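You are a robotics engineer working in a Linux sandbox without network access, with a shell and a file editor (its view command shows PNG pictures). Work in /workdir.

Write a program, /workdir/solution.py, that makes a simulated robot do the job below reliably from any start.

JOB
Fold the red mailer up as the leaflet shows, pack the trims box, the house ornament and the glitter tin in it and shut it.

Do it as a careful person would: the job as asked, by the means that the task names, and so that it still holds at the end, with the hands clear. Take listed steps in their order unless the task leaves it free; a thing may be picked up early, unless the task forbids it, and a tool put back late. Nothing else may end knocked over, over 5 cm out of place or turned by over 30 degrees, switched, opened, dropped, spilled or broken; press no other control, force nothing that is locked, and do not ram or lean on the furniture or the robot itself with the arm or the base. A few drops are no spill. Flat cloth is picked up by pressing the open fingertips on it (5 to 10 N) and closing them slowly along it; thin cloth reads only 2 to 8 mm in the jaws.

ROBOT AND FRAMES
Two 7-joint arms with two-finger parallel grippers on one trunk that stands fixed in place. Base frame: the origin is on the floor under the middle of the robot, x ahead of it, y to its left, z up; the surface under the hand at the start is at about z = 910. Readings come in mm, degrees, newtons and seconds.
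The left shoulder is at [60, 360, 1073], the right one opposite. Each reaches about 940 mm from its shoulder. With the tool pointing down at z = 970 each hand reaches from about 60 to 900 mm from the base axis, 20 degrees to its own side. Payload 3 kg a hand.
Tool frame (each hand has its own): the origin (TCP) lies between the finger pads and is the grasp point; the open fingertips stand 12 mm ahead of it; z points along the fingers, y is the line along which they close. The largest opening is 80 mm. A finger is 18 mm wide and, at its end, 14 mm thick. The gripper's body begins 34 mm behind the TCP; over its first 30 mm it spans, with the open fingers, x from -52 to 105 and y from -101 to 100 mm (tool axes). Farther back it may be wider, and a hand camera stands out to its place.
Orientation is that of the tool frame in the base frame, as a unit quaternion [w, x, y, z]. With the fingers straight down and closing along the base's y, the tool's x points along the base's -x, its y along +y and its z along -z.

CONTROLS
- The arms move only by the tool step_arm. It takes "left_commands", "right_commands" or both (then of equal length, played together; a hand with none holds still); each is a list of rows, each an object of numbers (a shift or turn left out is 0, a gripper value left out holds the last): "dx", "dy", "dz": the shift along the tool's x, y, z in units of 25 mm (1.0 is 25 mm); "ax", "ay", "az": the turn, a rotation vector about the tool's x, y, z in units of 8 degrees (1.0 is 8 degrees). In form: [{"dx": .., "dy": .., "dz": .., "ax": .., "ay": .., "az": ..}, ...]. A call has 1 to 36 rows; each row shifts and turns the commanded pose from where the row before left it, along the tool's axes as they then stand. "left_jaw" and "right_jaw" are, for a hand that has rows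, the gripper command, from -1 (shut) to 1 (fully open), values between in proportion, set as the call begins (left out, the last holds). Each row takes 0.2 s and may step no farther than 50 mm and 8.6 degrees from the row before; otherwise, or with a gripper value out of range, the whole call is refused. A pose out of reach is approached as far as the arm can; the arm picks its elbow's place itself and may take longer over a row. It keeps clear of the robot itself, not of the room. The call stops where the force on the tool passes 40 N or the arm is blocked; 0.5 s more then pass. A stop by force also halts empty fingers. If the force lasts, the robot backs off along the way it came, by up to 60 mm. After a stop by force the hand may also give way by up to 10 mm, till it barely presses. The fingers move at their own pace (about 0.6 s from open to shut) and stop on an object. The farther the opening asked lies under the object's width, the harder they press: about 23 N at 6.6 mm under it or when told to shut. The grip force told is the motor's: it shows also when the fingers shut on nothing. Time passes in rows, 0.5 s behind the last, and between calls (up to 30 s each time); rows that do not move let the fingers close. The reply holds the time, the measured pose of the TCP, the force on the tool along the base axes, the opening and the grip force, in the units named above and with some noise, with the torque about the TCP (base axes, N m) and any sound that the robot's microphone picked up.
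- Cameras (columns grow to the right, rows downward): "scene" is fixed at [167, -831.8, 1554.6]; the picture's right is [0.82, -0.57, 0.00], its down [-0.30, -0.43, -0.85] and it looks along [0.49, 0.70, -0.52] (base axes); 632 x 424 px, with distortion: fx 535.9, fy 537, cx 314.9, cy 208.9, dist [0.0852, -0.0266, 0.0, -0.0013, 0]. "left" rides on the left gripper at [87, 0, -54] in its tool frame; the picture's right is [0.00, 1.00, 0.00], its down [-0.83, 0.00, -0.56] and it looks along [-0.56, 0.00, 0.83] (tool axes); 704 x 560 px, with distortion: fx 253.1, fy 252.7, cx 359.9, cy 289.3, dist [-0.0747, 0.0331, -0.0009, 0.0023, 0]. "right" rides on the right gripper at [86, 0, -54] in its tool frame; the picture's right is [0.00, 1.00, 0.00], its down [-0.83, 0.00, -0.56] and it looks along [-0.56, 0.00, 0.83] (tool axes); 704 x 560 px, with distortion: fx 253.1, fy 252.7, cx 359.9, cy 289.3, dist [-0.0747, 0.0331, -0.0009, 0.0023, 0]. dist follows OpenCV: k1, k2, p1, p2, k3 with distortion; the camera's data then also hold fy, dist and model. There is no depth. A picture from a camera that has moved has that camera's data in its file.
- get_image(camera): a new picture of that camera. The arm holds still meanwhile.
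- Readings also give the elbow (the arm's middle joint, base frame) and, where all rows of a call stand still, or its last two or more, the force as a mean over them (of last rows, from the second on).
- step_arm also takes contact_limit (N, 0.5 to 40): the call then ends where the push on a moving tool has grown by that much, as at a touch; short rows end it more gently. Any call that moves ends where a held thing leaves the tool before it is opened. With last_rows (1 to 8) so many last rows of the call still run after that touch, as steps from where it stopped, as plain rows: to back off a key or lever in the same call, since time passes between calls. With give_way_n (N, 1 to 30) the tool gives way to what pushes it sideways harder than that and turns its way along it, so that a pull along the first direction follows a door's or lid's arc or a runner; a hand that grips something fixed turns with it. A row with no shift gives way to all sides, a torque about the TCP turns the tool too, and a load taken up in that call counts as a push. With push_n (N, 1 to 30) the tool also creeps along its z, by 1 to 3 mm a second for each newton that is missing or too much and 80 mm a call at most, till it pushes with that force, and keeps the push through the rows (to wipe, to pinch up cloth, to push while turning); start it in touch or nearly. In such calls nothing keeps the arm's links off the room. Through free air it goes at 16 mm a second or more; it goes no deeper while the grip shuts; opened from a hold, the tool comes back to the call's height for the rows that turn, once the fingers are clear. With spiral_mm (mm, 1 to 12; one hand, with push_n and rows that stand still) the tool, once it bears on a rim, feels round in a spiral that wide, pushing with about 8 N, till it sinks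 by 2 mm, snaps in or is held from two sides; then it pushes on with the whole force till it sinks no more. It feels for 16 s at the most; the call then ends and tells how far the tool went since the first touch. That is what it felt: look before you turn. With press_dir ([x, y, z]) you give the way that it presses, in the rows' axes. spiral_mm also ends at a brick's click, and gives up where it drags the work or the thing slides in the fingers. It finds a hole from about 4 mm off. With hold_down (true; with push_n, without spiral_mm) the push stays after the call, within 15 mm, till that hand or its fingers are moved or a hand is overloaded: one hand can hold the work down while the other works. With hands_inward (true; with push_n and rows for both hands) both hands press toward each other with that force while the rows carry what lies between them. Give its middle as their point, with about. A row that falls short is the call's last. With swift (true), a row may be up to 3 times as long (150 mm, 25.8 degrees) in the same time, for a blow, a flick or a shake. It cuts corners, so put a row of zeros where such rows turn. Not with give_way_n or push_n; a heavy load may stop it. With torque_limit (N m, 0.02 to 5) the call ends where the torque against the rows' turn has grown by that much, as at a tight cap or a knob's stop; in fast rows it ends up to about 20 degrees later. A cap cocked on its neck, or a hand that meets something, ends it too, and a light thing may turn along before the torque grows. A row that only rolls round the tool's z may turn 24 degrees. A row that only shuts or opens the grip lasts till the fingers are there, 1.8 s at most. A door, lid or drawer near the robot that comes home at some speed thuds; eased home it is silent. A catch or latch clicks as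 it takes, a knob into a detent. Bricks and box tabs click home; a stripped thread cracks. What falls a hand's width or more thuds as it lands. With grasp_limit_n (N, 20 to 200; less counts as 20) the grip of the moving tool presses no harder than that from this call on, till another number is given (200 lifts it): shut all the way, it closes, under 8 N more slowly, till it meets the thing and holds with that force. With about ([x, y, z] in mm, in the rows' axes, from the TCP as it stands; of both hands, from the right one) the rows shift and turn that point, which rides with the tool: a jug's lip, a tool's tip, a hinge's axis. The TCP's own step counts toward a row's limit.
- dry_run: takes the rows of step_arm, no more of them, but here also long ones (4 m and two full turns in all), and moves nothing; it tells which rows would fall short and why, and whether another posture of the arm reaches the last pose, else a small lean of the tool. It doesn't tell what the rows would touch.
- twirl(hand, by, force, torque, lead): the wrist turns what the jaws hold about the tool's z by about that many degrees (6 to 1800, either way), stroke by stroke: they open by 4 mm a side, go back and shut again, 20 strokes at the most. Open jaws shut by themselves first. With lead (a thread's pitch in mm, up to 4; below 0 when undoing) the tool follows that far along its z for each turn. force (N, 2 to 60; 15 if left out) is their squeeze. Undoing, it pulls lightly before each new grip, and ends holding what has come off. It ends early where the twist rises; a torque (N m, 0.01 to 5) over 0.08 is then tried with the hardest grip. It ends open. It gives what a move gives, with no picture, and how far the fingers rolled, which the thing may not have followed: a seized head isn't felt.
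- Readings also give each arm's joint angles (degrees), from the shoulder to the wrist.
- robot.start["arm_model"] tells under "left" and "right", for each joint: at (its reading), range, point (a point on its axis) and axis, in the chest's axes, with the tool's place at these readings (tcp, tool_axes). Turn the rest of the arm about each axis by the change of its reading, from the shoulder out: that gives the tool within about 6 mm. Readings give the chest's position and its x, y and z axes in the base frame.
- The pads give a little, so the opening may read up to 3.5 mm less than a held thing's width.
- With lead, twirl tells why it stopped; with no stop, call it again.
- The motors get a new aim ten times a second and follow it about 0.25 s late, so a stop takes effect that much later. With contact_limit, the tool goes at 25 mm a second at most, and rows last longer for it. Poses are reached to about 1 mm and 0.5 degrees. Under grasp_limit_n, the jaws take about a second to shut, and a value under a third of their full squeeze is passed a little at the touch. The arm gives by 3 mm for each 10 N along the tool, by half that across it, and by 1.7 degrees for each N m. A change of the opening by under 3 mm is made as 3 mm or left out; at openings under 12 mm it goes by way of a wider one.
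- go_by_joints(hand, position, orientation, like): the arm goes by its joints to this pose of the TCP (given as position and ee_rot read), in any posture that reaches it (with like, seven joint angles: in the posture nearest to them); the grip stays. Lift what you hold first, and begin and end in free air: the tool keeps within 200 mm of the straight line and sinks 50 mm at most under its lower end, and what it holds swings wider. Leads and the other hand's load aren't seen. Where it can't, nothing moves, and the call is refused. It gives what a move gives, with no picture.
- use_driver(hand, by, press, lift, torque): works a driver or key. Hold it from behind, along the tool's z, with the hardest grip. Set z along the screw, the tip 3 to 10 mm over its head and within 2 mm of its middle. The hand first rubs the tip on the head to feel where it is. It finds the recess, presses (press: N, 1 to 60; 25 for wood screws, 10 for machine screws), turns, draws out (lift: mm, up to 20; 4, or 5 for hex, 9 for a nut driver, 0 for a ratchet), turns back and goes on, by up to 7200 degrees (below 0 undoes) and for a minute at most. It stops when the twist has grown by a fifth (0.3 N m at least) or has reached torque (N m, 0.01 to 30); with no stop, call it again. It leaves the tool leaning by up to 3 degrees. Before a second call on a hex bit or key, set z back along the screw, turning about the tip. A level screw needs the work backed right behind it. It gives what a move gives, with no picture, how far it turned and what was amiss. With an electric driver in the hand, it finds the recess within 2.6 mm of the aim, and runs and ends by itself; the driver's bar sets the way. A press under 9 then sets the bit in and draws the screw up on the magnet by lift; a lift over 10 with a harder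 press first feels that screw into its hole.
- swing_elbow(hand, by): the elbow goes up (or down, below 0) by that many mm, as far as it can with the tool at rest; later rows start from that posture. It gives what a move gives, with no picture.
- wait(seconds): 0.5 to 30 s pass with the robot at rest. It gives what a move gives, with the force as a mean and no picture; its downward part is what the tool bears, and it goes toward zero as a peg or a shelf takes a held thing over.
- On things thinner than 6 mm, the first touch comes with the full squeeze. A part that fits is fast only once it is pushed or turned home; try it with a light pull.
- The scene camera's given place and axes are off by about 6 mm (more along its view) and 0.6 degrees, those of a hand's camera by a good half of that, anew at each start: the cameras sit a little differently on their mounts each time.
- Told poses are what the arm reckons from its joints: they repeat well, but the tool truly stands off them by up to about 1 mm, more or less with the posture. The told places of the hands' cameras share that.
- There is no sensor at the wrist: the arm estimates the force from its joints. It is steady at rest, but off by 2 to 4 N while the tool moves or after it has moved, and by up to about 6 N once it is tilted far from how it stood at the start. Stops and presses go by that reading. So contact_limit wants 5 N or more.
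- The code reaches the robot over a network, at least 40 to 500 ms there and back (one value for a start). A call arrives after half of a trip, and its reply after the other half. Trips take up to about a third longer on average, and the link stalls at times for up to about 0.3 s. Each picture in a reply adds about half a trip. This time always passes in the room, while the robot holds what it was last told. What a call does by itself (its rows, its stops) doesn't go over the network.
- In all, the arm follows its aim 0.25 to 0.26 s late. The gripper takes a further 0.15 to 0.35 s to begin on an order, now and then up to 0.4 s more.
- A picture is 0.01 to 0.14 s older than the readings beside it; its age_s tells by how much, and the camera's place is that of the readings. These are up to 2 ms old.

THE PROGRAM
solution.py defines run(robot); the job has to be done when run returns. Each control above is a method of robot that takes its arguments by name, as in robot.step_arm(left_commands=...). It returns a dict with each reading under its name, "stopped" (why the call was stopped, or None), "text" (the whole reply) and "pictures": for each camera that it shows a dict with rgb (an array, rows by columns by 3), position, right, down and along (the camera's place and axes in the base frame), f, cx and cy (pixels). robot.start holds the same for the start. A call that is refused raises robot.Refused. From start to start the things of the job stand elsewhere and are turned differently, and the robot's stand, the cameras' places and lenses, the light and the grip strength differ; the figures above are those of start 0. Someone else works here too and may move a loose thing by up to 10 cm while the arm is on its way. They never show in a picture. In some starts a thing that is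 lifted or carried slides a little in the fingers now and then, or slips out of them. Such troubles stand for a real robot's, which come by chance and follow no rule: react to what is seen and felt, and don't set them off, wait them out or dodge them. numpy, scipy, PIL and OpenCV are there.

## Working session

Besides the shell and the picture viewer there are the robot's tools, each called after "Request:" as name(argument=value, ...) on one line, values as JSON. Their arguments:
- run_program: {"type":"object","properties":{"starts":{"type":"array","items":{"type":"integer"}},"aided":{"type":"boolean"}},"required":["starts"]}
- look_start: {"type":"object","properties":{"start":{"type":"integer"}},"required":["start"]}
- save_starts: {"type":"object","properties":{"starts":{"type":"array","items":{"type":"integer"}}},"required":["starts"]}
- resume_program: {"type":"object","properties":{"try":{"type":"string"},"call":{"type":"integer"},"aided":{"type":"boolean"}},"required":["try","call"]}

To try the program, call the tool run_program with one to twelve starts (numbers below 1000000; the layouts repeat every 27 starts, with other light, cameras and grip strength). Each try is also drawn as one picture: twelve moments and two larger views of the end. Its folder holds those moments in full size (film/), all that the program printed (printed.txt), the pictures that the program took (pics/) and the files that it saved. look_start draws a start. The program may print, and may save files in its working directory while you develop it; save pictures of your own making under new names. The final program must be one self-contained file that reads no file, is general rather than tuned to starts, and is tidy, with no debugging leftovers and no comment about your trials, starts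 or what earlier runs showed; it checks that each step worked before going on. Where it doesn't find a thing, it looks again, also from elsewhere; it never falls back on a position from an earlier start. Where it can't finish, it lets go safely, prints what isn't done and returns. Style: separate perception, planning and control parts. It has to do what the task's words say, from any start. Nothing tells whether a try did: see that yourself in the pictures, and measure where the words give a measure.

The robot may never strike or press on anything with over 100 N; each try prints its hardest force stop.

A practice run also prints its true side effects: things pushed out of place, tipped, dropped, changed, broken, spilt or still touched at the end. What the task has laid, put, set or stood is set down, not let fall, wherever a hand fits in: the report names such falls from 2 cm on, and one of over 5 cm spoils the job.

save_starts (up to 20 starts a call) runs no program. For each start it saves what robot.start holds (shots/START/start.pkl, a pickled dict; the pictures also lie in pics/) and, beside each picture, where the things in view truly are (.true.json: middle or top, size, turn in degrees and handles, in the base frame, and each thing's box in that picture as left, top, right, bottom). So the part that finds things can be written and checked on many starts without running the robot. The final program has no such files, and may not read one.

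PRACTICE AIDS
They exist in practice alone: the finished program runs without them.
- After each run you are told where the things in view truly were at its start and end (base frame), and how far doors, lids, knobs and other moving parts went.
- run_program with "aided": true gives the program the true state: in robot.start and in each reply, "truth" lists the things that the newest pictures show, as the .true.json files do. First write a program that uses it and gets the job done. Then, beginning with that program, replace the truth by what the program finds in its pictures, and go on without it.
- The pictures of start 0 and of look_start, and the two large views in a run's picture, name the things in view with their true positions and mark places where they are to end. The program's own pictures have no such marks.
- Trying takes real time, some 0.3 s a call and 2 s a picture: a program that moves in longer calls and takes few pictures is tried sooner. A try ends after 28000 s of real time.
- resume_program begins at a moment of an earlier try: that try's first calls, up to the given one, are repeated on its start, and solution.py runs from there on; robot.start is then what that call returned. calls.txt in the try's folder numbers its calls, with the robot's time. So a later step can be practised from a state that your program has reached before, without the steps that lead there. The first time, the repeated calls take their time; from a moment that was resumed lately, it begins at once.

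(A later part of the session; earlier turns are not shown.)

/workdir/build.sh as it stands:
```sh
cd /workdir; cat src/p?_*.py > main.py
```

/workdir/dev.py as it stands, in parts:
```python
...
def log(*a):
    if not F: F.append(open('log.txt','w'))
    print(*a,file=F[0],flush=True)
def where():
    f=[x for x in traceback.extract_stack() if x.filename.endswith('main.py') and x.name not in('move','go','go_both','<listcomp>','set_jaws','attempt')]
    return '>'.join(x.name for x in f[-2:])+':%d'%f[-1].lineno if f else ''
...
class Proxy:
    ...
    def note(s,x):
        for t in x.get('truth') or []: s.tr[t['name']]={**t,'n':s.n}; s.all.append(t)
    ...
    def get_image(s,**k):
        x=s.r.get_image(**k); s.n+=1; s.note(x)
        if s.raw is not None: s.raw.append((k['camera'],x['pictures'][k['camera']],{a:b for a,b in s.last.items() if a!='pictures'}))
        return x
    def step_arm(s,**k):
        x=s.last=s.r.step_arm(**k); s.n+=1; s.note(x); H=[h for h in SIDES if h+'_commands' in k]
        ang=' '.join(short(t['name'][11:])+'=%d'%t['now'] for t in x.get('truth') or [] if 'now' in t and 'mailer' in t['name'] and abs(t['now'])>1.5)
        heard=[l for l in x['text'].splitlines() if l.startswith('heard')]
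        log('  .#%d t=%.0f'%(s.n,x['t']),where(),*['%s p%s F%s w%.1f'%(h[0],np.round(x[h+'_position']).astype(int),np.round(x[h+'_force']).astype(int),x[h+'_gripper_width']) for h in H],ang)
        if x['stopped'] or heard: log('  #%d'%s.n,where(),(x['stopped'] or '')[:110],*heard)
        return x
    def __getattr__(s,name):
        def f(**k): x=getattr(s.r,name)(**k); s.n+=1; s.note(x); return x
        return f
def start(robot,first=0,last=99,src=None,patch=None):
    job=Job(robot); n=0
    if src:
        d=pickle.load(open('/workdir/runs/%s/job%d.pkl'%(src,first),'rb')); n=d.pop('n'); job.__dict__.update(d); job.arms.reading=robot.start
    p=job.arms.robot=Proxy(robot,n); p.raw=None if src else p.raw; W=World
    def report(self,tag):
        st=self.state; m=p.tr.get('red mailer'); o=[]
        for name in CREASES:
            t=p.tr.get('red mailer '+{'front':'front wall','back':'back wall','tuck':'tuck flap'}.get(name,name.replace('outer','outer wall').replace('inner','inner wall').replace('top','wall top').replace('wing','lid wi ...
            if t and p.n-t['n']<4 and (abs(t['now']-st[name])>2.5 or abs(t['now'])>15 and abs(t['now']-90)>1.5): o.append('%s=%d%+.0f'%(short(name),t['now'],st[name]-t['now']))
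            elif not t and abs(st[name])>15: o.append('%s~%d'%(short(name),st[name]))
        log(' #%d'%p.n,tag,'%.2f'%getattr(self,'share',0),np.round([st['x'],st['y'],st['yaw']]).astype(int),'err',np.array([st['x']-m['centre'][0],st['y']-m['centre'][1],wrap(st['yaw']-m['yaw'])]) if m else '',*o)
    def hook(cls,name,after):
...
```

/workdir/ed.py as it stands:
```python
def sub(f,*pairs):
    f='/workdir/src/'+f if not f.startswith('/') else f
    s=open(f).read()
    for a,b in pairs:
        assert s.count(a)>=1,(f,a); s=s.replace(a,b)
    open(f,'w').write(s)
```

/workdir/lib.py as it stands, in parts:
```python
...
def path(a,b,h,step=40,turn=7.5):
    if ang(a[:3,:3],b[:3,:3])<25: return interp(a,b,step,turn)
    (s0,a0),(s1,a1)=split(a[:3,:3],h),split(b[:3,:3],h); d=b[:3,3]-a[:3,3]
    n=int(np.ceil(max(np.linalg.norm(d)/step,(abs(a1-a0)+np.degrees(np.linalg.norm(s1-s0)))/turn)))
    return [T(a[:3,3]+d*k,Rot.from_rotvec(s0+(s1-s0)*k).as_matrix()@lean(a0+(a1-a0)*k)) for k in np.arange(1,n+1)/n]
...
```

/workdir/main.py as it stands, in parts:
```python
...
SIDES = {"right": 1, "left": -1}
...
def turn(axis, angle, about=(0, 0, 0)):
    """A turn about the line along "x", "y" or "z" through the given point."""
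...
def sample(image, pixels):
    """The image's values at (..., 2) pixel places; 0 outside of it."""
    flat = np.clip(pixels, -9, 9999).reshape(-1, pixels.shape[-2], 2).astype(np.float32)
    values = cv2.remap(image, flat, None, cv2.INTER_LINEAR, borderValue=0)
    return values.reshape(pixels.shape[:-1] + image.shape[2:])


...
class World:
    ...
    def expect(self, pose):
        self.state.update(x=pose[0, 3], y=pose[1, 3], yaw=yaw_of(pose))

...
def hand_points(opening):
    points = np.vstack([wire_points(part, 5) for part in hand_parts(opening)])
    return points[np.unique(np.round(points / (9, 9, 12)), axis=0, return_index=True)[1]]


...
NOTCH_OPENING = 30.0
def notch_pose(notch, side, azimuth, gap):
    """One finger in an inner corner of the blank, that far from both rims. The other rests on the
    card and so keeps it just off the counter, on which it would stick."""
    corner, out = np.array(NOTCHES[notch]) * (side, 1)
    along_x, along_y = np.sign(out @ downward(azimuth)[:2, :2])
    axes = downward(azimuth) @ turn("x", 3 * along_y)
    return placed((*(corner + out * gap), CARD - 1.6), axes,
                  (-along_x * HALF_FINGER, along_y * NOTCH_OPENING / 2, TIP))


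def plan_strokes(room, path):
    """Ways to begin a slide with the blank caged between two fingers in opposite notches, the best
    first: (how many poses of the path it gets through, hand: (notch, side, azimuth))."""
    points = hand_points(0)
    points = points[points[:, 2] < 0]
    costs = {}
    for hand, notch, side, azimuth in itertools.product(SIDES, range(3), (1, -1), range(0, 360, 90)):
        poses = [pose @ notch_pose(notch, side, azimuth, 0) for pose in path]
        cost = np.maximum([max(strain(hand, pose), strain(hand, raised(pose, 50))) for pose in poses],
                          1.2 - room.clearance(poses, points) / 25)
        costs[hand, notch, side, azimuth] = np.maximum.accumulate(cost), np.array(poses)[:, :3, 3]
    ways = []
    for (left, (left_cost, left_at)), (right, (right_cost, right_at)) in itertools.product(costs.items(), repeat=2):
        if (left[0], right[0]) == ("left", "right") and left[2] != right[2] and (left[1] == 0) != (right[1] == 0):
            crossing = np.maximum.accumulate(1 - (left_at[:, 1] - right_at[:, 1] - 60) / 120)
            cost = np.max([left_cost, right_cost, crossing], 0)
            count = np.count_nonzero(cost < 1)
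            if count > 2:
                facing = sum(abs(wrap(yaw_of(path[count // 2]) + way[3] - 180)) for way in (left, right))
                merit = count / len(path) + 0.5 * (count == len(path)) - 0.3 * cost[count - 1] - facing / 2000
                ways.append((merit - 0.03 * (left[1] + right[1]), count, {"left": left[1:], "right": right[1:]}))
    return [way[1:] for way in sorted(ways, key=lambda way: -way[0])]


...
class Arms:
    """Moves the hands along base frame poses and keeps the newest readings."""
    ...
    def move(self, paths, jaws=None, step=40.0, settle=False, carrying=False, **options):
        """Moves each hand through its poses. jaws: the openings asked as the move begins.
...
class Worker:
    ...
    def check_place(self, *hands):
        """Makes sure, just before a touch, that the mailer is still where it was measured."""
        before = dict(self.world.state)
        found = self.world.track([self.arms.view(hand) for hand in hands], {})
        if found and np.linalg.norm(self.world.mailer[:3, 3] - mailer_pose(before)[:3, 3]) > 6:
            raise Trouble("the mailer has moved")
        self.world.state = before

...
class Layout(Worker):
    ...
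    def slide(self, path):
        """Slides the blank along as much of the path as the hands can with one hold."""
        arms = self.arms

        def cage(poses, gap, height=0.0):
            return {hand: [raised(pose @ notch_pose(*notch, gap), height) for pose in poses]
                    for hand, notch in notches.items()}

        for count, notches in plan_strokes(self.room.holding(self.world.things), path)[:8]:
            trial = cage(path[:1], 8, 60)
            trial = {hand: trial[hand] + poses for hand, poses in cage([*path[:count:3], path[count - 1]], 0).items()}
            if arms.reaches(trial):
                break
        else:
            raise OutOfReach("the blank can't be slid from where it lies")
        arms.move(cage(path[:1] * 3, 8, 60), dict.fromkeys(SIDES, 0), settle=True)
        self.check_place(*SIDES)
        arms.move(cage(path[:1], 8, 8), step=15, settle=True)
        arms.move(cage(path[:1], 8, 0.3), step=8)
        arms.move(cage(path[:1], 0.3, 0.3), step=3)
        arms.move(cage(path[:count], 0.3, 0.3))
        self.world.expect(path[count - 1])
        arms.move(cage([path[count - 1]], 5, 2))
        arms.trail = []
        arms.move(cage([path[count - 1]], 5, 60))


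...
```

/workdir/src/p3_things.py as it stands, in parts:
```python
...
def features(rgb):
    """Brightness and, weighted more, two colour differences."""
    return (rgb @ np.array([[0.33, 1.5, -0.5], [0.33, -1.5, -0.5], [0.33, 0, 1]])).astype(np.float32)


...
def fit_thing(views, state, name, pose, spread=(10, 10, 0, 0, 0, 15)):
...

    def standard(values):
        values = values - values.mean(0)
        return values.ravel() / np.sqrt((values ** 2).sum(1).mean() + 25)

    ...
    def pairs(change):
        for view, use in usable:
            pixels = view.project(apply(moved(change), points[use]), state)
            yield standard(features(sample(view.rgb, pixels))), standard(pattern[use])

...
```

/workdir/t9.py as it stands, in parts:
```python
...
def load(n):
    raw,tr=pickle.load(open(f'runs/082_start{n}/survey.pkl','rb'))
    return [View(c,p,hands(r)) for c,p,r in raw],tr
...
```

```bash
cd /workdir
python3 - <<'E'
from ed import sub
sub('p4_room.py',('turn("x", 3 * along_y)','turn("x", 2.7 * along_y)'),('CARD - 1.6), axes','CARD - 1.4), axes'),
 ('''    points = hand_points(0)
    points = points[points[:, 2] < 0]
''','''    points = hand_points(NOTCH_OPENING)
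'''))
sub('p6_job.py',('''        arms.move(cage(path[:1] * 3, 8, 60), dict.fromkeys(SIDES, 0), settle=True)
        self.check_place(*SIDES)
        arms.move(cage(path[:1], 8, 8), step=15, settle=True)
        arms.move(cage(path[:1], 8, 0.3), step=8)
        arms.move(cage(path[:1], 0.3, 0.3), step=3)
        arms.move(cage(path[:count], 0.3, 0.3))
        self.world.expect(path[count - 1])
        arms.move(cage([path[count - 1]], 5, 2))
        arms.trail = []
        arms.move(cage([path[count - 1]], 5, 60))
''','''        arms.move(cage(path[:1] * 3, 5, 60), dict.fromkeys(SIDES, NOTCH_OPENING), settle=True)
        self.check_place(*SIDES)
        arms.move(cage(path[:1], 5, 5), step=15, settle=True)
        arms.move(cage(path[:1], 5, -0.4), step=2)
        arms.move(cage(path[:1], 0.8, -0.4), step=3)
        arms.move(cage(path[:count], 0.8, -0.4), step=9)
        self.world.expect(path[count - 1])
        arms.move(cage([path[count - 1]], 2, 6), step=3)
        arms.trail = []
        arms.move(cage([path[count - 1]], 5, 60))
'''),('trial = cage(path[:1], 8, 60)','trial = cage(path[:1], 5, 60)'))
sub('/workdir/dev.py',("        if s.raw is not None: s.raw.append(","        s.vlog(k['camera'],x)\n        if s.raw is not None: s.raw.append("),
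("    def step_arm(s,**k):","""    def vlog(s,c,x):
        with open('views.pkl','ab') as f: pickle.dump((s.n,c,{a:b for a,b in x['pictures'][c].items() if a!='rgb'},{a:b for a,b in s.last.items() if a not in('pictures','text','truth')},dict(s.job.world.state),dict(s.job.world.things),x.get('truth')),f)
    def step_arm(s,**k):"""),
("p=job.arms.robot=Proxy(robot,n);","p=job.arms.robot=Proxy(robot,n); p.job=job;"),
("for h in H],ang)","for h in H],ang,'|',*[str(np.round(x[h+'_joint angles']).astype(int)) for h in H])"),
("x=getattr(s.r,name)(**k); s.n+=1; s.note(x); return x","x=s.last=getattr(s.r,name)(**k); s.n+=1; s.note(x); log('  #%d'%s.n,name,where(),x['stopped'] or '',*[str(np.round(x[h+'_joint angles']).astype(int)) for h in SIDES]); return x"))
E
cat > vw.py <<'E'
"""vw.views(run) -> {call: (View, state, things, truth)} from a dev run"""
import pickle,glob,numpy as np
from PIL import Image
from main import *
def records(run):
    f=open(f'/workdir/runs/{run}/views.pkl','rb'); R=[]
    while True:
        try: R.append(pickle.load(f))
        except EOFError: break
    P=sorted(p for p in glob.glob(f'/workdir/runs/{run}/pics/*.png'))[-len(R):]
    return {r[0]:(r,p) for r,p in zip(R,P)}
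def view(rec):
    (n,c,pic,rd,st,th,tr),p=rec
    class Rb: start=rd
    return Arms(Rb).view(c,{**pic,'rgb':np.array(Image.open(p).convert('RGB'))}),st,th,tr
E
cat t8.py | head -30; python3 - <<'E'
import pickle,numpy as np
d=pickle.load(open('/workdir/shots/2/start.pkl','rb'))
for h in ('left','right'):
    m=d['arm_model'][h]; print(h,{k:v for k,v in m.items() if k!='joints'} if isinstance(m,dict) else m)
    for j in m.get('joints',[]): print(j)
E
grep "^  .#4[0-9]" runs/083_start2/log.txt | cut -c1-150
```

```text
from main import *
import pickle,time,sys
from lay import things
def hands(r): 
    return {h:(make_pose(r[h+'_position'],Rotation.from_quat(np.roll(r[h+'_ee_rot'],-1)).as_matrix()),r[h+'_gripper_width'],np.array(r[h+'_elbow'])) for h in SIDES}
def draw(view,state,reach=3):
    im=np.ascontiguousarray(np.clip(view.rgb*(0.5+0.7*view.shown[...,None]),0,255).astype(np.uint8)[:,:,::-1])
    panel,local,px,out=RIMS.contour(view,state)
    if len(px):
        off=find_edges(view.red_level,view.red,px,out,reach)
        for p,o in zip(px,off): cv2.circle(im,tuple(np.int32(p*8)),6,(0,255,0) if abs(o)<1 else (0,255,255) if np.isfinite(o) else (255,0,255),-1,cv2.LINE_AA,3)
    return im
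if __name__=='__main__':
  for n in range(27):
    st=pickle.load(open(f'shots/{n}/start.pkl','rb')); t0=time.time()
    V=[View(c,p,hands(st)) for c,p in st['pictures'].items()]; t1=time.time()
    s={k:0. for k in CREASES+sum(MOUNT_KEYS.values(),[])}; s['z']=910.
    s,q=search_blank(V,s); t2=time.time()
    sp={'x':20,'y':20,'yaw':5}
    for c,K in MOUNT_KEYS.items(): sp.update(dict(zip(K,np.array([3.5,3.5,5,.35,.35,.35])*(1.7 if c=='scene' else 1))))
    f,sh=fit_mailer(V,s,sp); m=[t for t in things(n) if t['name']=='red mailer'][0]
    print(n,'%.2f %.2f'%(q,sh),np.round([f['x']-m['centre'][0],f['y']-m['centre'][1],wrap(f['yaw']-m['yaw'])],1),np.round([f[k] for k in MOUNT_KEYS['left']+MOUNT_KEYS['right']],1),'%.1f %.1f %.1f'%(t1-t0,t2-t1,time.time()-t2))
    if n==4:
        from mont import mont; mont([draw(v,f) for v in V],'view/a.png',2)
left {'at': [10.56, -9.73, 6.5, 105.64, 1.07, 83.98, 16.89], 'range': [[-164.0, 164.0], [-99.0, 99.0], [-164.0, 164.0], [6.0, 174.0], [-164.0, 164.0], [-33.0, 179.0], [-209.0, 119.0]], 'point': [[60.0, 360.0, 0.0], [60.0, 360.0, 0.0], [7.5, 369.8, 311.5], [85.2, 345.8, 325.3], [458.5, 231.1, 367.4], [458.5, 231.1, 367.4], [542.8, 205.6, 260.5]], 'axis': [[0.0, 0.0, -1.0], [0.1832, 0.9831, 0.0], [0.1662, -0.031, -0.9856], [0.2917, 0.9563, 0.0191], [-0.9519, 0.2882, 0.104], [0.2898, 0.9571, 0.0005], [-0.0011, -0.0002, 1.0]], 'slides': [False, False, False, False, False, False, False], 'tcp': [542.9, 205.7, 160.5], 'tool_axes': [[-1.0, -0.0008, -0.0011], [-0.0008, 1.0, 0.0002], [0.0011, 0.0002, -1.0]]}
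right {'at': [8.87, -14.24, 8.08, 109.9, 1.98, 84.23, 16.58], 'range': [[-164.0, 164.0], [-99.0, 99.0], [-164.0, 164.0], [6.0, 174.0], [-164.0, 164.0], [-33.0, 179.0], [-209.0, 119.0]], 'point': [[60.0, -360.0, 0.0], [60.0, -360.0, 0.0], [-16.8, -372.0, 306.3], [59.6, -348.3, 326.4], [433.1, -234.6, 369.7], [433.1, -234.6, 369.7], [517.4, -209.7, 262.6]], 'axis': [[0.0, 0.0, 1.0], [-0.1543, 0.988, 0.0], [-0.2431, -0.038, 0.9693], [-0.2874, 0.9572, -0.0346], [0.9539, 0.2827, -0.1009], [-0.2842, 0.9588, -0.0003], [-0.0003, -0.0004, -1.0]], 'slides': [False, False, False, False, False, False, False], 'tcp': [517.4, -209.7, 162.6], 'tool_axes': [[-1.0, 0.0013, 0.0003], [0.0013, 1.0, -0.0004], [-0.0003, -0.0004, -1.0]]}
  .#41 t=69 raise_front_wall>approach:1345 r p[432  72 930] F[0 2 0] w79.6 
  .#44 t=72 hold_down>press:1253 l p[570 207 928] F[-4  1  0] w80.0 
  .#45 t=74 hold_down>press:1256 l p[571 208 927] F[-12   4  25] w80.0 
  .#46 t=75 hold_down>press:1258 l p[571 208 927] F[-1  1 23] w80.0 
  .#47 t=77 raise_front_wall:1608 r p[460  71 930] F[0 3 0] w79.6 
```

View /workdir/runs/083_start7/pics/023_right.png

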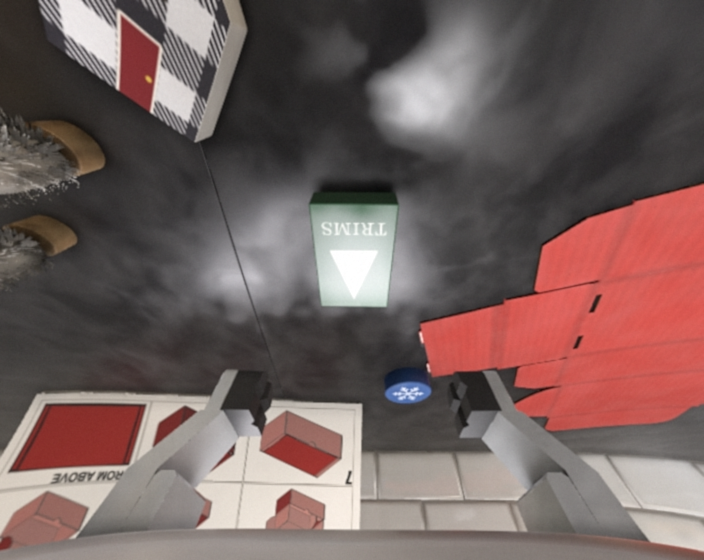

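```bash
cd /workdir && python3 - <<'E'
from ed import sub
sub('p3_things.py',('''    def standard(values):
        values = values - values.mean(0)
''','''    def standard(values, use):
        """Without the even slope that glare adds, and of unit spread."""
        ramps = points[use] / 20
        values = values - ramps @ np.linalg.lstsq(ramps, values, rcond=None)[0]
'''),('yield standard(features(sample(view.rgb, pixels))), standard(pattern[use])','yield standard(features(sample(view.rgb, pixels)), use), standard(pattern[use], use)'))
E
bash build.sh; cat t10.py | head -40; cat > solution.py <<'E'
import sys; sys.path.insert(0,'/workdir')
import dev
def run(robot): dev.start(robot)
E
```

```text
from t9 import *
from mont import mont
ims=[]
for n in NS:
    V,tr=load(n); f,sh=first(V); t0=time.time()
    e=find_counter_edge(V,f); t1=time.time(); te=min(t.get('centre',t.get('top'))[0] for t in things(n) if t['name']=='snowy tree')-113
    F=search_things(V,f,THINGS,Grid((380,1000),(-560,420),3.),928); t2=time.time(); o=[]
    for name in THINGS:
        t=[t for t in tr if t['name']==name][0]; c=np.array(t['centre'])
        R=sorted([fit_thing(V,f,name,P) for P in F[name]],key=lambda r:-r[1]); P=R[0][0]
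        o.append('%s %.2f/%.2f'%(np.r_[P[:2,3]-c[:2],wrap(yaw_of(P)-t['yaw'],60 if 'tin' in name else 360)],R[0][1],R[1][1]))
    t3=time.time(); g=Grid((380,1100),(-640,660),8.); H=carve_heights(V,f,g)
    print(n,'%.1f %.3f'%(e[0]-te,e[1]) if e else None,*o,'%.1f %.1f %.1f %.1f'%(t1-t0,t2-t1,t3-t2,time.time()-t3))
    im=cv2.applyColorMap(np.uint8(np.sqrt(np.minimum(H,260)/260)*255),cv2.COLORMAP_JET); im=cv2.resize(im,None,fx=3,fy=3,interpolation=0)
    for t in things(n):
        if 'mailer' not in t['name']: cv2.circle(im,tuple(np.int32(g.index(t['c'])[::-1]*3+1)),2,(255,255,255),-1)
    ims.append(im[::-1,::-1])
mont(ims,'view/a.png',3)
```

Request:
run_program(starts=[2,4,7,10], aided=true)

```text
start 2: the program ran to its end; ended at 82 s after 48 calls; force stops 0; side effects: mailer is still touched; mailer left side is still touched; picture: runs/089_start2/film.png
truly, at the start (base frame, mm): red mailer middle [630.0, 126.0, 911.0], turned -92.0 degrees; trims box middle [798.0, -95.0, 919.0], turned 25.0 degrees; red mailer inside top [634.0, 126.0, 913.0], turned -92.0 degrees; house ornament middle [500.0, -160.0, 919.0], turned -166.0 degrees; glitter tin middle [640.0, -185.0, 919.0], turned -36.0 degrees; red door gable middle [502.0, -350.0, 975.0], turned -135.0 degrees; window wall middle [442.0, -290.0, 949.0], turned -135.0 degrees; window wall middle [472.0, -320.0, 949.0], turned -135.0 degrees; snowy tree middle [565.0, -257.0, 957.0], turned -90.0 degrees; blue window gable middle [531.0, -380.0, 975.0], turned -135.0 degrees; red mailer left front ear middle [546.0, 248.0, 911.0], turned to -0.0 degrees (shut 90.0, open 0.0); red mailer front wall middle [542.0, 129.0, 911.0], turned to 0.0 degrees (shut 90.0, open 0.0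); snowy tree middle [618.0, -310.0, 957.0], turned -90.0 degrees; red mailer left outer wall middle [633.0, 259.0, 911.0], turned to -0.0 degrees (shut 90.0, open 0.0); wall holder middle [487.0, -335.0, 919.0], turned -135.0 degrees; red mailer left wall top middle [634.0, 296.0, 911.0], turned to 0.0 degrees (shut 90.0, open 0.0)
truly, at the end (base frame, mm): red mailer middle [552.0, 150.0, 911.0], turned -89.0 degrees; trims box middle [798.0, -95.0, 919.0], turned 25.0 degrees; red mailer inside top [556.0, 150.0, 913.0], turned -89.0 degrees; house ornament middle [500.0, -160.0, 919.0], turned -166.0 degrees; glitter tin middle [640.0, -185.0, 919.0], turned -36.0 degrees; red mailer right front ear middle [467.0, 30.0, 912.0], turned to 1.3 degrees (shut 90.0, open 0.0); red mailer front wall middle [464.0, 149.0, 912.0], turned to -0.0 degrees (shut 90.0, open 0.0); red mailer left outer wall middle [551.0, 282.0, 911.0], turned to 0.0 degrees (shut 90.0, open 0.0); red mailer back wall middle [640.0, 151.0, 911.0], turned to 0.0 degrees (shut 90.0, open 0.0); red mailer left back ear middle [638.0, 270.0, 912.0], turned to 0.3 degrees (shut 90.0, open 0.0); red mailer right outer wall middle [553.0, 17.0, 912.0], turned to -0.0 degrees (shut 90.0, open 0.0); red mailer left wall top middle [551.0, 320.0, 912.0], turned to 0.1 degrees (shut 90.0, open 0.0); red mailer left front ear middle [465.0, 268.0, 912.0], turned to 0.1 degrees (shut 90.0, open 0.0); red mailer right wall top middle [554.0, -20.0, 912.0], turned to 0.2 degrees (shut 90.0, open 0.0); red mailer left inner wall middle [550.0, 356.0, 912.0], turned to -0.0 degrees (shut 90.0, open 0.0); red mailer right inner wall middle [554.0, -57.0, 912.0], turned to -0.0 degrees (shut 90.0, open 0.0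)
truly, parts that move: red mailer left front ear turns from 90 (shut) to 0 (open) degrees: -0 at the start, -0 to 0.1 on the way, 0.1 at the end; red mailer front wall turns from 90 (shut) to 0 (open) degrees: 0 at the start, 0 to 0 on the way, -0 at the end; red mailer left outer wall turns from 90 (shut) to 0 (open) degrees: -0 at the start, -0 to -0 on the way, 0 at the end; red mailer left wall top turns from 90 (shut) to 0 (open) degrees: 0 at the start, 0 to 0.1 on the way, 0.1 at the end; red mailer right wall top turns from 90 (shut) to 0 (open) degrees: 0 at the start, 0 to 0.2 on the way, 0.2 at the end; red mailer right outer wall turns from 90 (shut) to 0 (open) degrees: -0 at the start, -0 to -0 on the way, -0 at the end; red mailer right inner wall turns from 90 (shut) to 0 (open) degrees: 0 at the start, 0 to 0 on the way, -0 at the end; red mailer left inner wall turns from 90 (shut) to 0 (open) degrees: 0 at the start, 0 to 0 on the way, -0 at the end
Trying to raise the front wall: a move of the right hand is out of reach.

start 4: the program ran to its end; ended at 65 s after 48 calls; force stops 0; side effects: mailer is still touched; mailer left side is still touched; picture: runs/089_start4/film.png
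truly, at the start (base frame, mm): red mailer middle [636.0, 121.0, 911.0], turned -96.0 degrees; trims box middle [799.0, -124.0, 919.0], turned -98.0 degrees; red mailer inside top [640.0, 120.0, 913.0], turned -96.0 degrees; house ornament middle [598.0, -211.0, 919.0], turned -33.0 degrees; glitter tin middle [725.0, -208.0, 919.0], turned -158.0 degrees; window wall middle [492.0, -340.0, 949.0], turned -135.0 degrees; red door gable middle [552.0, -400.0, 975.0], turned -135.0 degrees; window wall middle [522.0, -370.0, 949.0], turned -135.0 degrees; red mailer left front ear middle [562.0, 248.0, 911.0], turned to -0.0 degrees (shut 90.0, open 0.0); blue window gable middle [581.0, -429.0, 975.0], turned -135.0 degrees; red mailer left outer wall middle [650.0, 252.0, 911.0], turned to -0.0 degrees (shut 90.0, open 0.0); red mailer left wall top middle [654.0, 290.0, 911.0], turned to 0.0 degrees (shut 90.0, open 0.0); snowy tree middle [615.0, -307.0, 957.0], turned -90.0 degrees; red mailer left inner wall middle [658.0, 326.0, 911.0], turned to 0.0 degrees (shut 90.0, open 0.0); red mailer front wall middle [548.0, 130.0, 911.0], turned to 0.0 degrees (shut 90.0, open 0.0); wall holder middle [537.0, -385.0, 919.0], turned -135.0 degrees
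truly, at the end (base frame, mm): red mailer middle [599.0, 144.0, 911.0], turned -90.0 degrees; trims box middle [799.0, -124.0, 919.0], turned -98.0 degrees; red mailer inside top [603.0, 145.0, 913.0], turned -90.0 degrees; house ornament middle [598.0, -211.0, 919.0], turned -33.0 degrees; glitter tin middle [725.0, -208.0, 919.0], turned -158.0 degrees; red mailer right front ear middle [513.0, 25.0, 912.0], turned to 0.0 degrees (shut 90.0, open 0.0); red mailer left outer wall middle [598.0, 277.0, 911.0], turned to 0.0 degrees (shut 90.0, open 0.0); red mailer front wall middle [511.0, 144.0, 912.0], turned to 0.0 degrees (shut 90.0, open 0.0); red mailer back wall middle [687.0, 145.0, 911.0], turned to 0.0 degrees (shut 90.0, open 0.0); red mailer left back ear middle [685.0, 264.0, 912.0], turned to 0.0 degrees (shut 90.0, open 0.0); red mailer right outer wall middle [599.0, 12.0, 912.0], turned to 0.0 degrees (shut 90.0, open 0.0); red mailer left wall top middle [598.0, 314.0, 911.0], turned to 0.0 degrees (shut 90.0, open 0.0); red mailer left front ear middle [512.0, 263.0, 912.0], turned to 0.0 degrees (shut 90.0, open 0.0); red mailer right wall top middle [600.0, -25.0, 912.0], turned to 0.2 degrees (shut 90.0, open 0.0); red mailer left inner wall middle [598.0, 351.0, 912.0], turned to 0.0 degrees (shut 90.0, open 0.0); red mailer right inner wall middle [600.0, -62.0, 912.0], turned to -0.0 degrees (shut 90.0, open 0.0)
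truly, parts that move: red mailer left front ear turns from 90 (shut) to 0 (open) degrees: -0 at the start, -0 to -0 on the way, 0 at the end; red mailer left outer wall turns from 90 (shut) to 0 (open) degrees: -0 at the start, -0 to -0 on the way, 0 at the end; red mailer left wall top turns from 90 (shut) to 0 (open) degrees: 0 at the start, 0 to 0 on the way, 0 at the end; red mailer left inner wall turns from 90 (shut) to 0 (open) degrees: 0 at the start, 0 to 0 on the way, 0 at the end; red mailer front wall turns from 90 (shut) to 0 (open) degrees: 0 at the start, 0 to 0 on the way, 0 at the end; red mailer right wall top turns from 90 (shut) to 0 (open) degrees: 0 at the start, 0 to 0.2 on the way, 0.2 at the end; red mailer right outer wall turns from 90 (shut) to 0 (open) degrees: -0 at the start, -0 to -0 on the way, 0 at the end; red mailer right inner wall turns from 90 (shut) to 0 (open) degrees: 0 at the start, 0 to 0 on the way, -0 at the end
Trying to raise the front wall: a move of the right hand is out of reach.

start 7: the program ran to its end; ended at 65 s after 50 calls; force stops 0; side effects: none; picture: runs/089_start7/film.png
truly, at the start (base frame, mm): red mailer middle [662.0, 98.0, 911.0], turned -70.0 degrees; trims box middle [624.0, -204.0, 919.0], turned -88.0 degrees; red mailer inside top [666.0, 100.0, 913.0], turned -70.0 degrees; house ornament middle [511.0, -281.0, 919.0], turned 54.0 degrees; glitter tin middle [800.0, -138.0, 919.0], turned -178.0 degrees; red mailer left wall top middle [605.0, 258.0, 911.0], turned to 0.0 degrees (shut 90.0, open 0.0); red mailer left outer wall middle [617.0, 223.0, 911.0], turned to -0.0 degrees (shut 90.0, open 0.0); red mailer left inner wall middle [592.0, 293.0, 911.0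], turned to 0.0 degrees (shut 90.0, open 0.0); red mailer left back ear middle [703.0, 240.0, 911.0], turned to 0.0 degrees (shut 90.0, open 0.0); dishwasher tablet middle [620.0, 360.0, 917.0], turned -66.0 degrees; red mailer left front ear middle [540.0, 181.0, 911.0], turned to -0.0 degrees (shut 90.0, open 0.0); snowy tree middle [565.0, -357.0, 957.0], turned -90.0 degrees; dishwasher tablet middle [635.0, 420.0, 917.0], turned -78.0 degrees; window wall middle [442.0, -390.0, 949.0], turned -135.0 degrees; window wall middle [472.0, -420.0, 949.0], turned -135.0 degrees; red mailer left lid wing middle [788.0, 263.0, 911.0], turned to 0.0 degrees (shut 90.0, open 0.0)
truly, at the end (base frame, mm): red mailer middle [662.0, 98.0, 911.0], turned -70.0 degrees; trims box middle [624.0, -204.0, 919.0], turned -88.0 degrees; red mailer inside top [666.0, 100.0, 913.0], turned -70.0 degrees; house ornament middle [511.0, -281.0, 919.0], turned 54.0 degrees; glitter tin middle [800.0, -138.0, 919.0], turned -178.0 degrees; red mailer right front ear middle [621.0, -43.0, 911.0], turned to -0.0 degrees (shut 90.0, open 0.0); red mailer right inner wall middle [732.0, -96.0, 911.0], turned to 0.0 degrees (shut 90.0, open 0.0); red mailer right wall top middle [720.0, -61.0, 911.0], turned to 0.0 degrees (shut 90.0, open 0.0); red mailer right outer wall middle [707.0, -26.0, 911.0], turned to -0.0 degrees (shut 90.0, open 0.0); dishwasher tablet middle [620.0, 360.0, 917.0], turned -66.0 degrees; red mailer left inner wall middle [592.0, 293.0, 911.0], turned to 0.0 degrees (shut 90.0, open 0.0); dishwasher tablet middle [635.0, 420.0, 917.0], turned -78.0 degrees; snowy tree middle [565.0, -357.0, 957.0], turned -90.0 degrees; dishwasher tablet middle [620.0, 480.0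, 917.0], turned -90.0 degrees; red mailer left wall top middle [605.0, 258.0, 911.0], turned to 0.0 degrees (shut 90.0, open 0.0); red mailer front wall middle [580.0, 69.0, 911.0], turned to 0.0 degrees (shut 90.0, open 0.0)
truly, parts that move: red mailer left wall top turns from 90 (shut) to 0 (open) degrees: 0 at the start, 0 to 0 on the way, 0 at the end; red mailer left outer wall turns from 90 (shut) to 0 (open) degrees: -0 at the start, -0 to -0 on the way, -0 at the end; red mailer left inner wall turns from 90 (shut) to 0 (open) degrees: 0 at the start, 0 to 0 on the way, 0 at the end; red mailer left back ear turns from 90 (shut) to 0 (open) degrees: 0 at the start, 0 to 0 on the way, 0 at the end; red mailer left front ear turns from 90 (shut) to 0 (open) degrees: -0 at the start, -0 to -0 on the way, -0 at the end; red mailer left lid wing turns from 90 (shut) to 0 (open) degrees: 0 at the start, 0 to 0 on the way, 0 at the end; red mailer right front ear turns from 90 (shut) to 0 (open) degrees: -0 at the start, -0 to -0 on the way, -0 at the end; red mailer right outer wall turns from 90 (shut) to 0 (open) degrees: -0 at the start, -0 to -0 on the way, -0 at the end
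Trying to lay the blank out: the trims box could not be taken.

start 10: the program ran to its end; ended at 78 s after 67 calls; force stops 0; side effects: mailer is still touched; mailer left side is still touched; picture: runs/089_start10/film.png
truly, at the start (base frame, mm): red mailer middle [644.0, 163.0, 911.0], turned -100.0 degrees; trims box middle [775.0, -152.0, 919.0], turned -19.0 degrees; red mailer inside top [648.0, 162.0, 913.0], turned -100.0 degrees; house ornament middle [576.0, -144.0, 919.0], turned -101.0 degrees; glitter tin middle [680.0, -134.0, 919.0], turned -9.0 degrees; window wall middle [492.0, -290.0, 949.0], turned -135.0 degrees; window wall middle [522.0, -320.0, 949.0], turned -135.0 degrees; red door gable middle [552.0, -350.0, 975.0], turned -135.0 degrees; blue window gable middle [581.0, -380.0, 975.0], turned -135.0 degrees; wall holder middle [537.0, -335.0, 919.0], turned -135.0 degrees; snowy tree middle [615.0, -257.0, 957.0], turned -90.0 degrees; snowy tree middle [668.0, -310.0, 957.0], turned -90.0 degrees; red mailer left front ear middle [579.0, 295.0, 911.0], turned to -0.0 degrees (shut 90.0, open 0.0); red mailer left outer wall middle [666.0, 294.0, 911.0], turned to -0.0 degrees (shut 90.0, open 0.0); red mailer right inner wall middle [609.0, -41.0, 911.0], turned to 0.0 degrees (shut 90.0, open 0.0); red mailer left wall top middle [673.0, 331.0, 911.0], turned to 0.0 degrees (shut 90.0, open 0.0)
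truly, at the end (base frame, mm): red mailer middle [600.0, 199.0, 911.0], turned -90.0 degrees; trims box middle [775.0, -152.0, 919.0], turned -19.0 degrees; red mailer inside top [604.0, 199.0, 913.0], turned -90.0 degrees; glitter tin middle [680.0, -134.0, 919.0], turned -9.0 degrees; red mailer right front ear middle [513.0, 80.0, 912.0], turned to 0.5 degrees (shut 90.0, open 0.0); red mailer left outer wall middle [601.0, 332.0, 911.0], turned to 0.0 degrees (shut 90.0, open 0.0); red mailer front wall middle [512.0, 199.0, 912.0], turned to 0.0 degrees (shut 90.0, open 0.0); red mailer back wall middle [688.0, 199.0, 911.0], turned to 0.0 degrees (shut 90.0, open 0.0); red mailer left back ear middle [687.0, 318.0, 911.0], turned to 0.0 degrees (shut 90.0, open 0.0); red mailer right outer wall middle [600.0, 66.0, 912.0], turned to 0.0 degrees (shut 90.0, open 0.0); red mailer left wall top middle [601.0, 369.0, 912.0], turned to 0.2 degrees (shut 90.0, open 0.0); red mailer left front ear middle [514.0, 318.0, 912.0], turned to 0.0 degrees (shut 90.0, open 0.0); red mailer right wall top middle [600.0, 29.0, 912.0], turned to 0.3 degrees (shut 90.0, open 0.0); dishwasher start button middle [512.0, 132.0, 791.0], slid to -0.0 (shut 0.0, open 2.0); red mailer left inner wall middle [601.0, 406.0, 912.0], turned to 0.0 degrees (shut 90.0, open 0.0); red mailer right inner wall middle [600.0, -8.0, 912.0], turned to -0.0 degrees (shut 90.0, open 0.0)
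truly, parts that move: red mailer left front ear turns from 90 (shut) to 0 (open) degrees: -0 at the start, -0 to -0 on the way, 0 at the end; red mailer left outer wall turns from 90 (shut) to 0 (open) degrees: -0 at the start, -0 to -0 on the way, 0 at the end; red mailer right inner wall turns from 90 (shut) to 0 (open) degrees: 0 at the start, 0 to 0 on the way, -0 at the end; red mailer left wall top turns from 90 (shut) to 0 (open) degrees: 0 at the start, 0 to 0.2 on the way, 0.2 at the end; red mailer right wall top turns from 90 (shut) to 0 (open) degrees: 0 at the start, 0 to 0.3 on the way, 0.3 at the end; red mailer right outer wall turns from 90 (shut) to 0 (open) degrees: -0 at the start, -0 to -0 on the way, 0 at the end; red mailer left inner wall turns from 90 (shut) to 0 (open) degrees: 0 at the start, 0 to 0 on the way, 0 at the end; red mailer right back ear turns from 90 (shut) to 0 (open) degrees: 0 at the start, 0 to 0.1 on the way, 0.1 at the end
Trying to raise the front wall: a move of the right hand is out of reach.
```

```bash
cd /workdir; grep -h DRY runs/089*/log.txt | cut -c1-250; for s in 2 4; do grep "^  .#" runs/089_start$s/log.txt | sed -e 's/F\[[^]]*\] w[0-9.]*//g' | cut -c1-170; done | awk 'NR%1==0' | head -50; grep "trims" runs/089_start7/log.txt | head -3
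```

```text
  #67 DRY raise_front_wall>_in_reach:1308 right hand would fall short: row 13, 14, 15, 16, 17, 18, 19, 20, 21, 22, 25, 27, 29, 31 (row 13: joint 3, 6 at its end (1 is at the shoulder); short by 4.0 mm and 3.0 degrees; another posture of the arm reach
  #48 DRY raise_front_wall>_in_reach:1308 right hand would fall short: row 12, 13, 14, 15, 16, 17 (row 12: joint 3 at its end (1 is at the shoulder); short by 5.0 mm and 4.0 degrees; another posture of the arm reaches the last pose)
  #48 DRY raise_front_wall>_in_reach:1308 right hand would fall short: row 14, 15, 16, 17, 18, 19, 20, 21, 22, 24, 26, 28, 30, 33 (row 14: joint 3, 6 at its end (1 is at the shoulder); short by 5.0 mm and 4.0 degrees; another posture of the arm reach
  .#2 t=5 survey>overlook:1419 r p[ 626  -29 1136]  l p[ 626  273 1136]   | [ 16  10  12 100  16  58 -60] [  9  -1  -6 112  21  66 -85]
  .#6 t=11 survey>overlook:1419 r p[ 485    0 1105]  l p[ 486  244 1105]   | [ 17 -12  24 137 -14  25  33] [  4 -34  12 157  22  26 -21]
  .#10 t=17 survey>overlook:1419 r p[ 636 -125 1145]  l p[ 635  369 1144]   | [ 9 13  9 92 18 79 78] [-14   9   8  96  16  86  56]
  .#15 t=32 look_at_blank>overlook:1419 r p[ 626  -27 1135]  l p[ 626  274 1136]   | [  6  11  23 100  14  58 -58] [-11   0  14 112  22  66 -85]
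  .#20 t=39 lay_out>slide:1578 r p[578 -31 985]  l p[704 258 984]   | [ 13  16  20 112  -9  51 -50] [  2  22   8 101  -1  56   8]
  .#23 t=42 lay_out>slide:1580 r p[579 -31 929]  l p[703 258 929]   | [ 14  21  19 114 -12  44 -48] [  0  27  10 104  -2  50   8]
  .#24 t=44 lay_out>slide:1581 r p[579 -32 924]  l p[703 258 925]   | [ 15  22  19 114 -13  44 -47] [  0  27  10 104  -2  49   8]
  .#25 t=45 lay_out>slide:1582 r p[584 -28 924]  l p[699 255 925]   | [ 15  22  19 113 -13  44 -47] [  0  27  10 104  -2  49   8]
  .#27 t=50 lay_out>slide:1583 r p[509  -5 924]  l p[616 281 925]   | [ 17  16  22 123 -12  41 -43] [ -2  14  10 125   1  41   6]
  .#28 t=51 lay_out>slide:1585 r p[508  -6 931]  l p[616 283 930]   | [ 17  15  22 124 -11  41 -43] [ -2  13  10 124   1  42   6]
  .#29 t=53 lay_out>slide:1587 r p[504  -9 985]  l p[620 285 984]   | [ 16   8  23 123  -7  47 -47] [ -3   8  10 122   2  49   5]
  .#31 t=58 look_at_blank>overlook:1419 r p[ 591   -2 1136]  l p[ 590  301 1135]   | [ 10   7  21 104  15  56 -56] [ -4  -7   4 119  22  66 -89]
  .#35 t=64 raise_front_wall>approach:1349 l p[ 440  388 1095]   | [-16 -21  11 135   2  81  -6]
  .#37 t=67 raise_front_wall>approach:1351 l p[572 208 998]   | [ -6  11  22 114   0  70  17]
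  .#39 t=70 raise_front_wall>approach:1349 r p[ 444  -91 1095]   | [ 30 -26  13 160  43   0 -98]
  .#41 t=73 raise_front_wall>approach:1351 r p[434  72 930]   | [-82 -23 133 146   2 -26 -41]
  .#44 t=76 hold_down>press:1259 l p[572 207 930]   | [ -5  17  21 118  -2  61  17]
  .#45 t=78 hold_down>press:1262 l p[572 207 927]   | [ -5  17  21 118  -2  60  18]
  .#46 t=80 hold_down>press:1264 l p[572 207 927]   | [ -5  16  21 118  -2  60  18]
  .#47 t=81 raise_front_wall:1614 r p[462  72 930]   | [-90 -24 137 142  -6 -25 -38]
  .#2 t=4 survey>overlook:1419 r p[ 626  -32 1136]  l p[ 626  269 1135]   | [ 15  10  12 100  16  58 -60] [  6  -1  -2 112  21  65 -85]
  .#6 t=9 survey>overlook:1419 r p[ 486   -4 1105]  l p[ 485  241 1106]   | [ 16 -13  25 138 -13  25  31] [  2 -34  15 157  24  26 -22]
  .#10 t=15 survey>overlook:1419 r p[ 635 -130 1146]  l p[ 637  366 1145]   | [ 8 12  9 93 18 78 78] [-16   9  10  95  15  86  57]
  .#15 t=27 look_at_blank>overlook:1419 r p[ 625  -36 1136]  l p[ 625  266 1136]   | [  5  10  23 100  14  59 -59] [-13  -1  17 112  22  65 -85]
  .#20 t=32 lay_out>slide:1578 r p[664 -41 984]  l p[580 262 985]   | [ 13  31  17  89  -8  64 -52] [ -9   3  19 128   2  49   3]
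  .#23 t=34 lay_out>slide:1580 r p[664 -42 929]  l p[580 262 929]   | [ 14  34  17  92 -10  57 -51] [ -8   9  18 131   0  40   4]
  .#24 t=36 lay_out>slide:1581 r p[664 -42 924]  l p[581 263 925]   | [ 14  35  17  92  -9  58 -51] [ -8  10  18 131   0  40   4]
  .#25 t=37 lay_out>slide:1582 r p[661 -37 924]  l p[584 259 924]   | [ 14  35  17  92  -9  57 -50] [ -8  10  18 130  -1  40   4]
  .#27 t=40 lay_out>slide:1583 r p[641 -10 924]  l p[534 275 924]   | [ 15  34  18  93 -10  57 -53] [ -8   2  18 141   3  37   7]
  .#28 t=41 lay_out>slide:1585 r p[642 -10 930]  l p[533 277 930]   | [ 15  34  19  93 -10  58 -53] [ -8   1  18 141   4  38   6]
  .#29 t=42 lay_out>slide:1587 r p[646 -13 983]  l p[530 280 984]   | [ 14  30  19  90  -9  64 -54] [ -8  -6  17 139   6  46   5]
  .#31 t=47 look_at_blank>overlook:1419 r p[ 626   -6 1136]  l p[ 624  296 1136]   | [  7  13  24  97  12  58 -56] [ -9  -1  10 112  21  66 -87]
  .#35 t=51 raise_front_wall>approach:1349 l p[ 488  384 1095]   | [-16 -13  12 127   2  80  -5]
  .#37 t=54 raise_front_wall>approach:1351 l p[618 202 998]   | [ -4  19  20 104  -3  73  18]
  .#39 t=56 raise_front_wall>approach:1349 r p[ 490  -96 1095]   | [  27  -19   13  152   54    1 -112]
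  .#41 t=59 raise_front_wall>approach:1351 r p[478  68 930]   | [-97 -23 144 141   0 -25 -44]
  .#44 t=61 hold_down>press:1259 l p[618 203 930]   | [ -5  24  22 107  -4  65  19]
  .#45 t=63 hold_down>press:1262 l p[618 203 927]   | [ -5  24  21 107  -5  64  19]
  .#46 t=64 hold_down>press:1264 l p[618 203 927]   | [ -5  24  21 108  -5  64  19]
  .#47 t=65 raise_front_wall:1614 r p[509  67 930]   | [-106  -25  148  137   -8  -24  -41]
 #19 trims box False [ 624 -200  -88] err (array([ 0.3,  3.6,  0. , -0.3]), 0) [ 274.2 -137.9    9. ]
 #28 trims box False [ 625 -202  -88] err (array([0.5, 2.1, 0. , 0. ]), 0) [ 274.2 -137.9    9. ]
 #37 trims box False [ 625 -202  -88] err (array([ 0.7,  2. ,  0. , -0.1]), 0) [ 274.2 -137.9    9. ]
```

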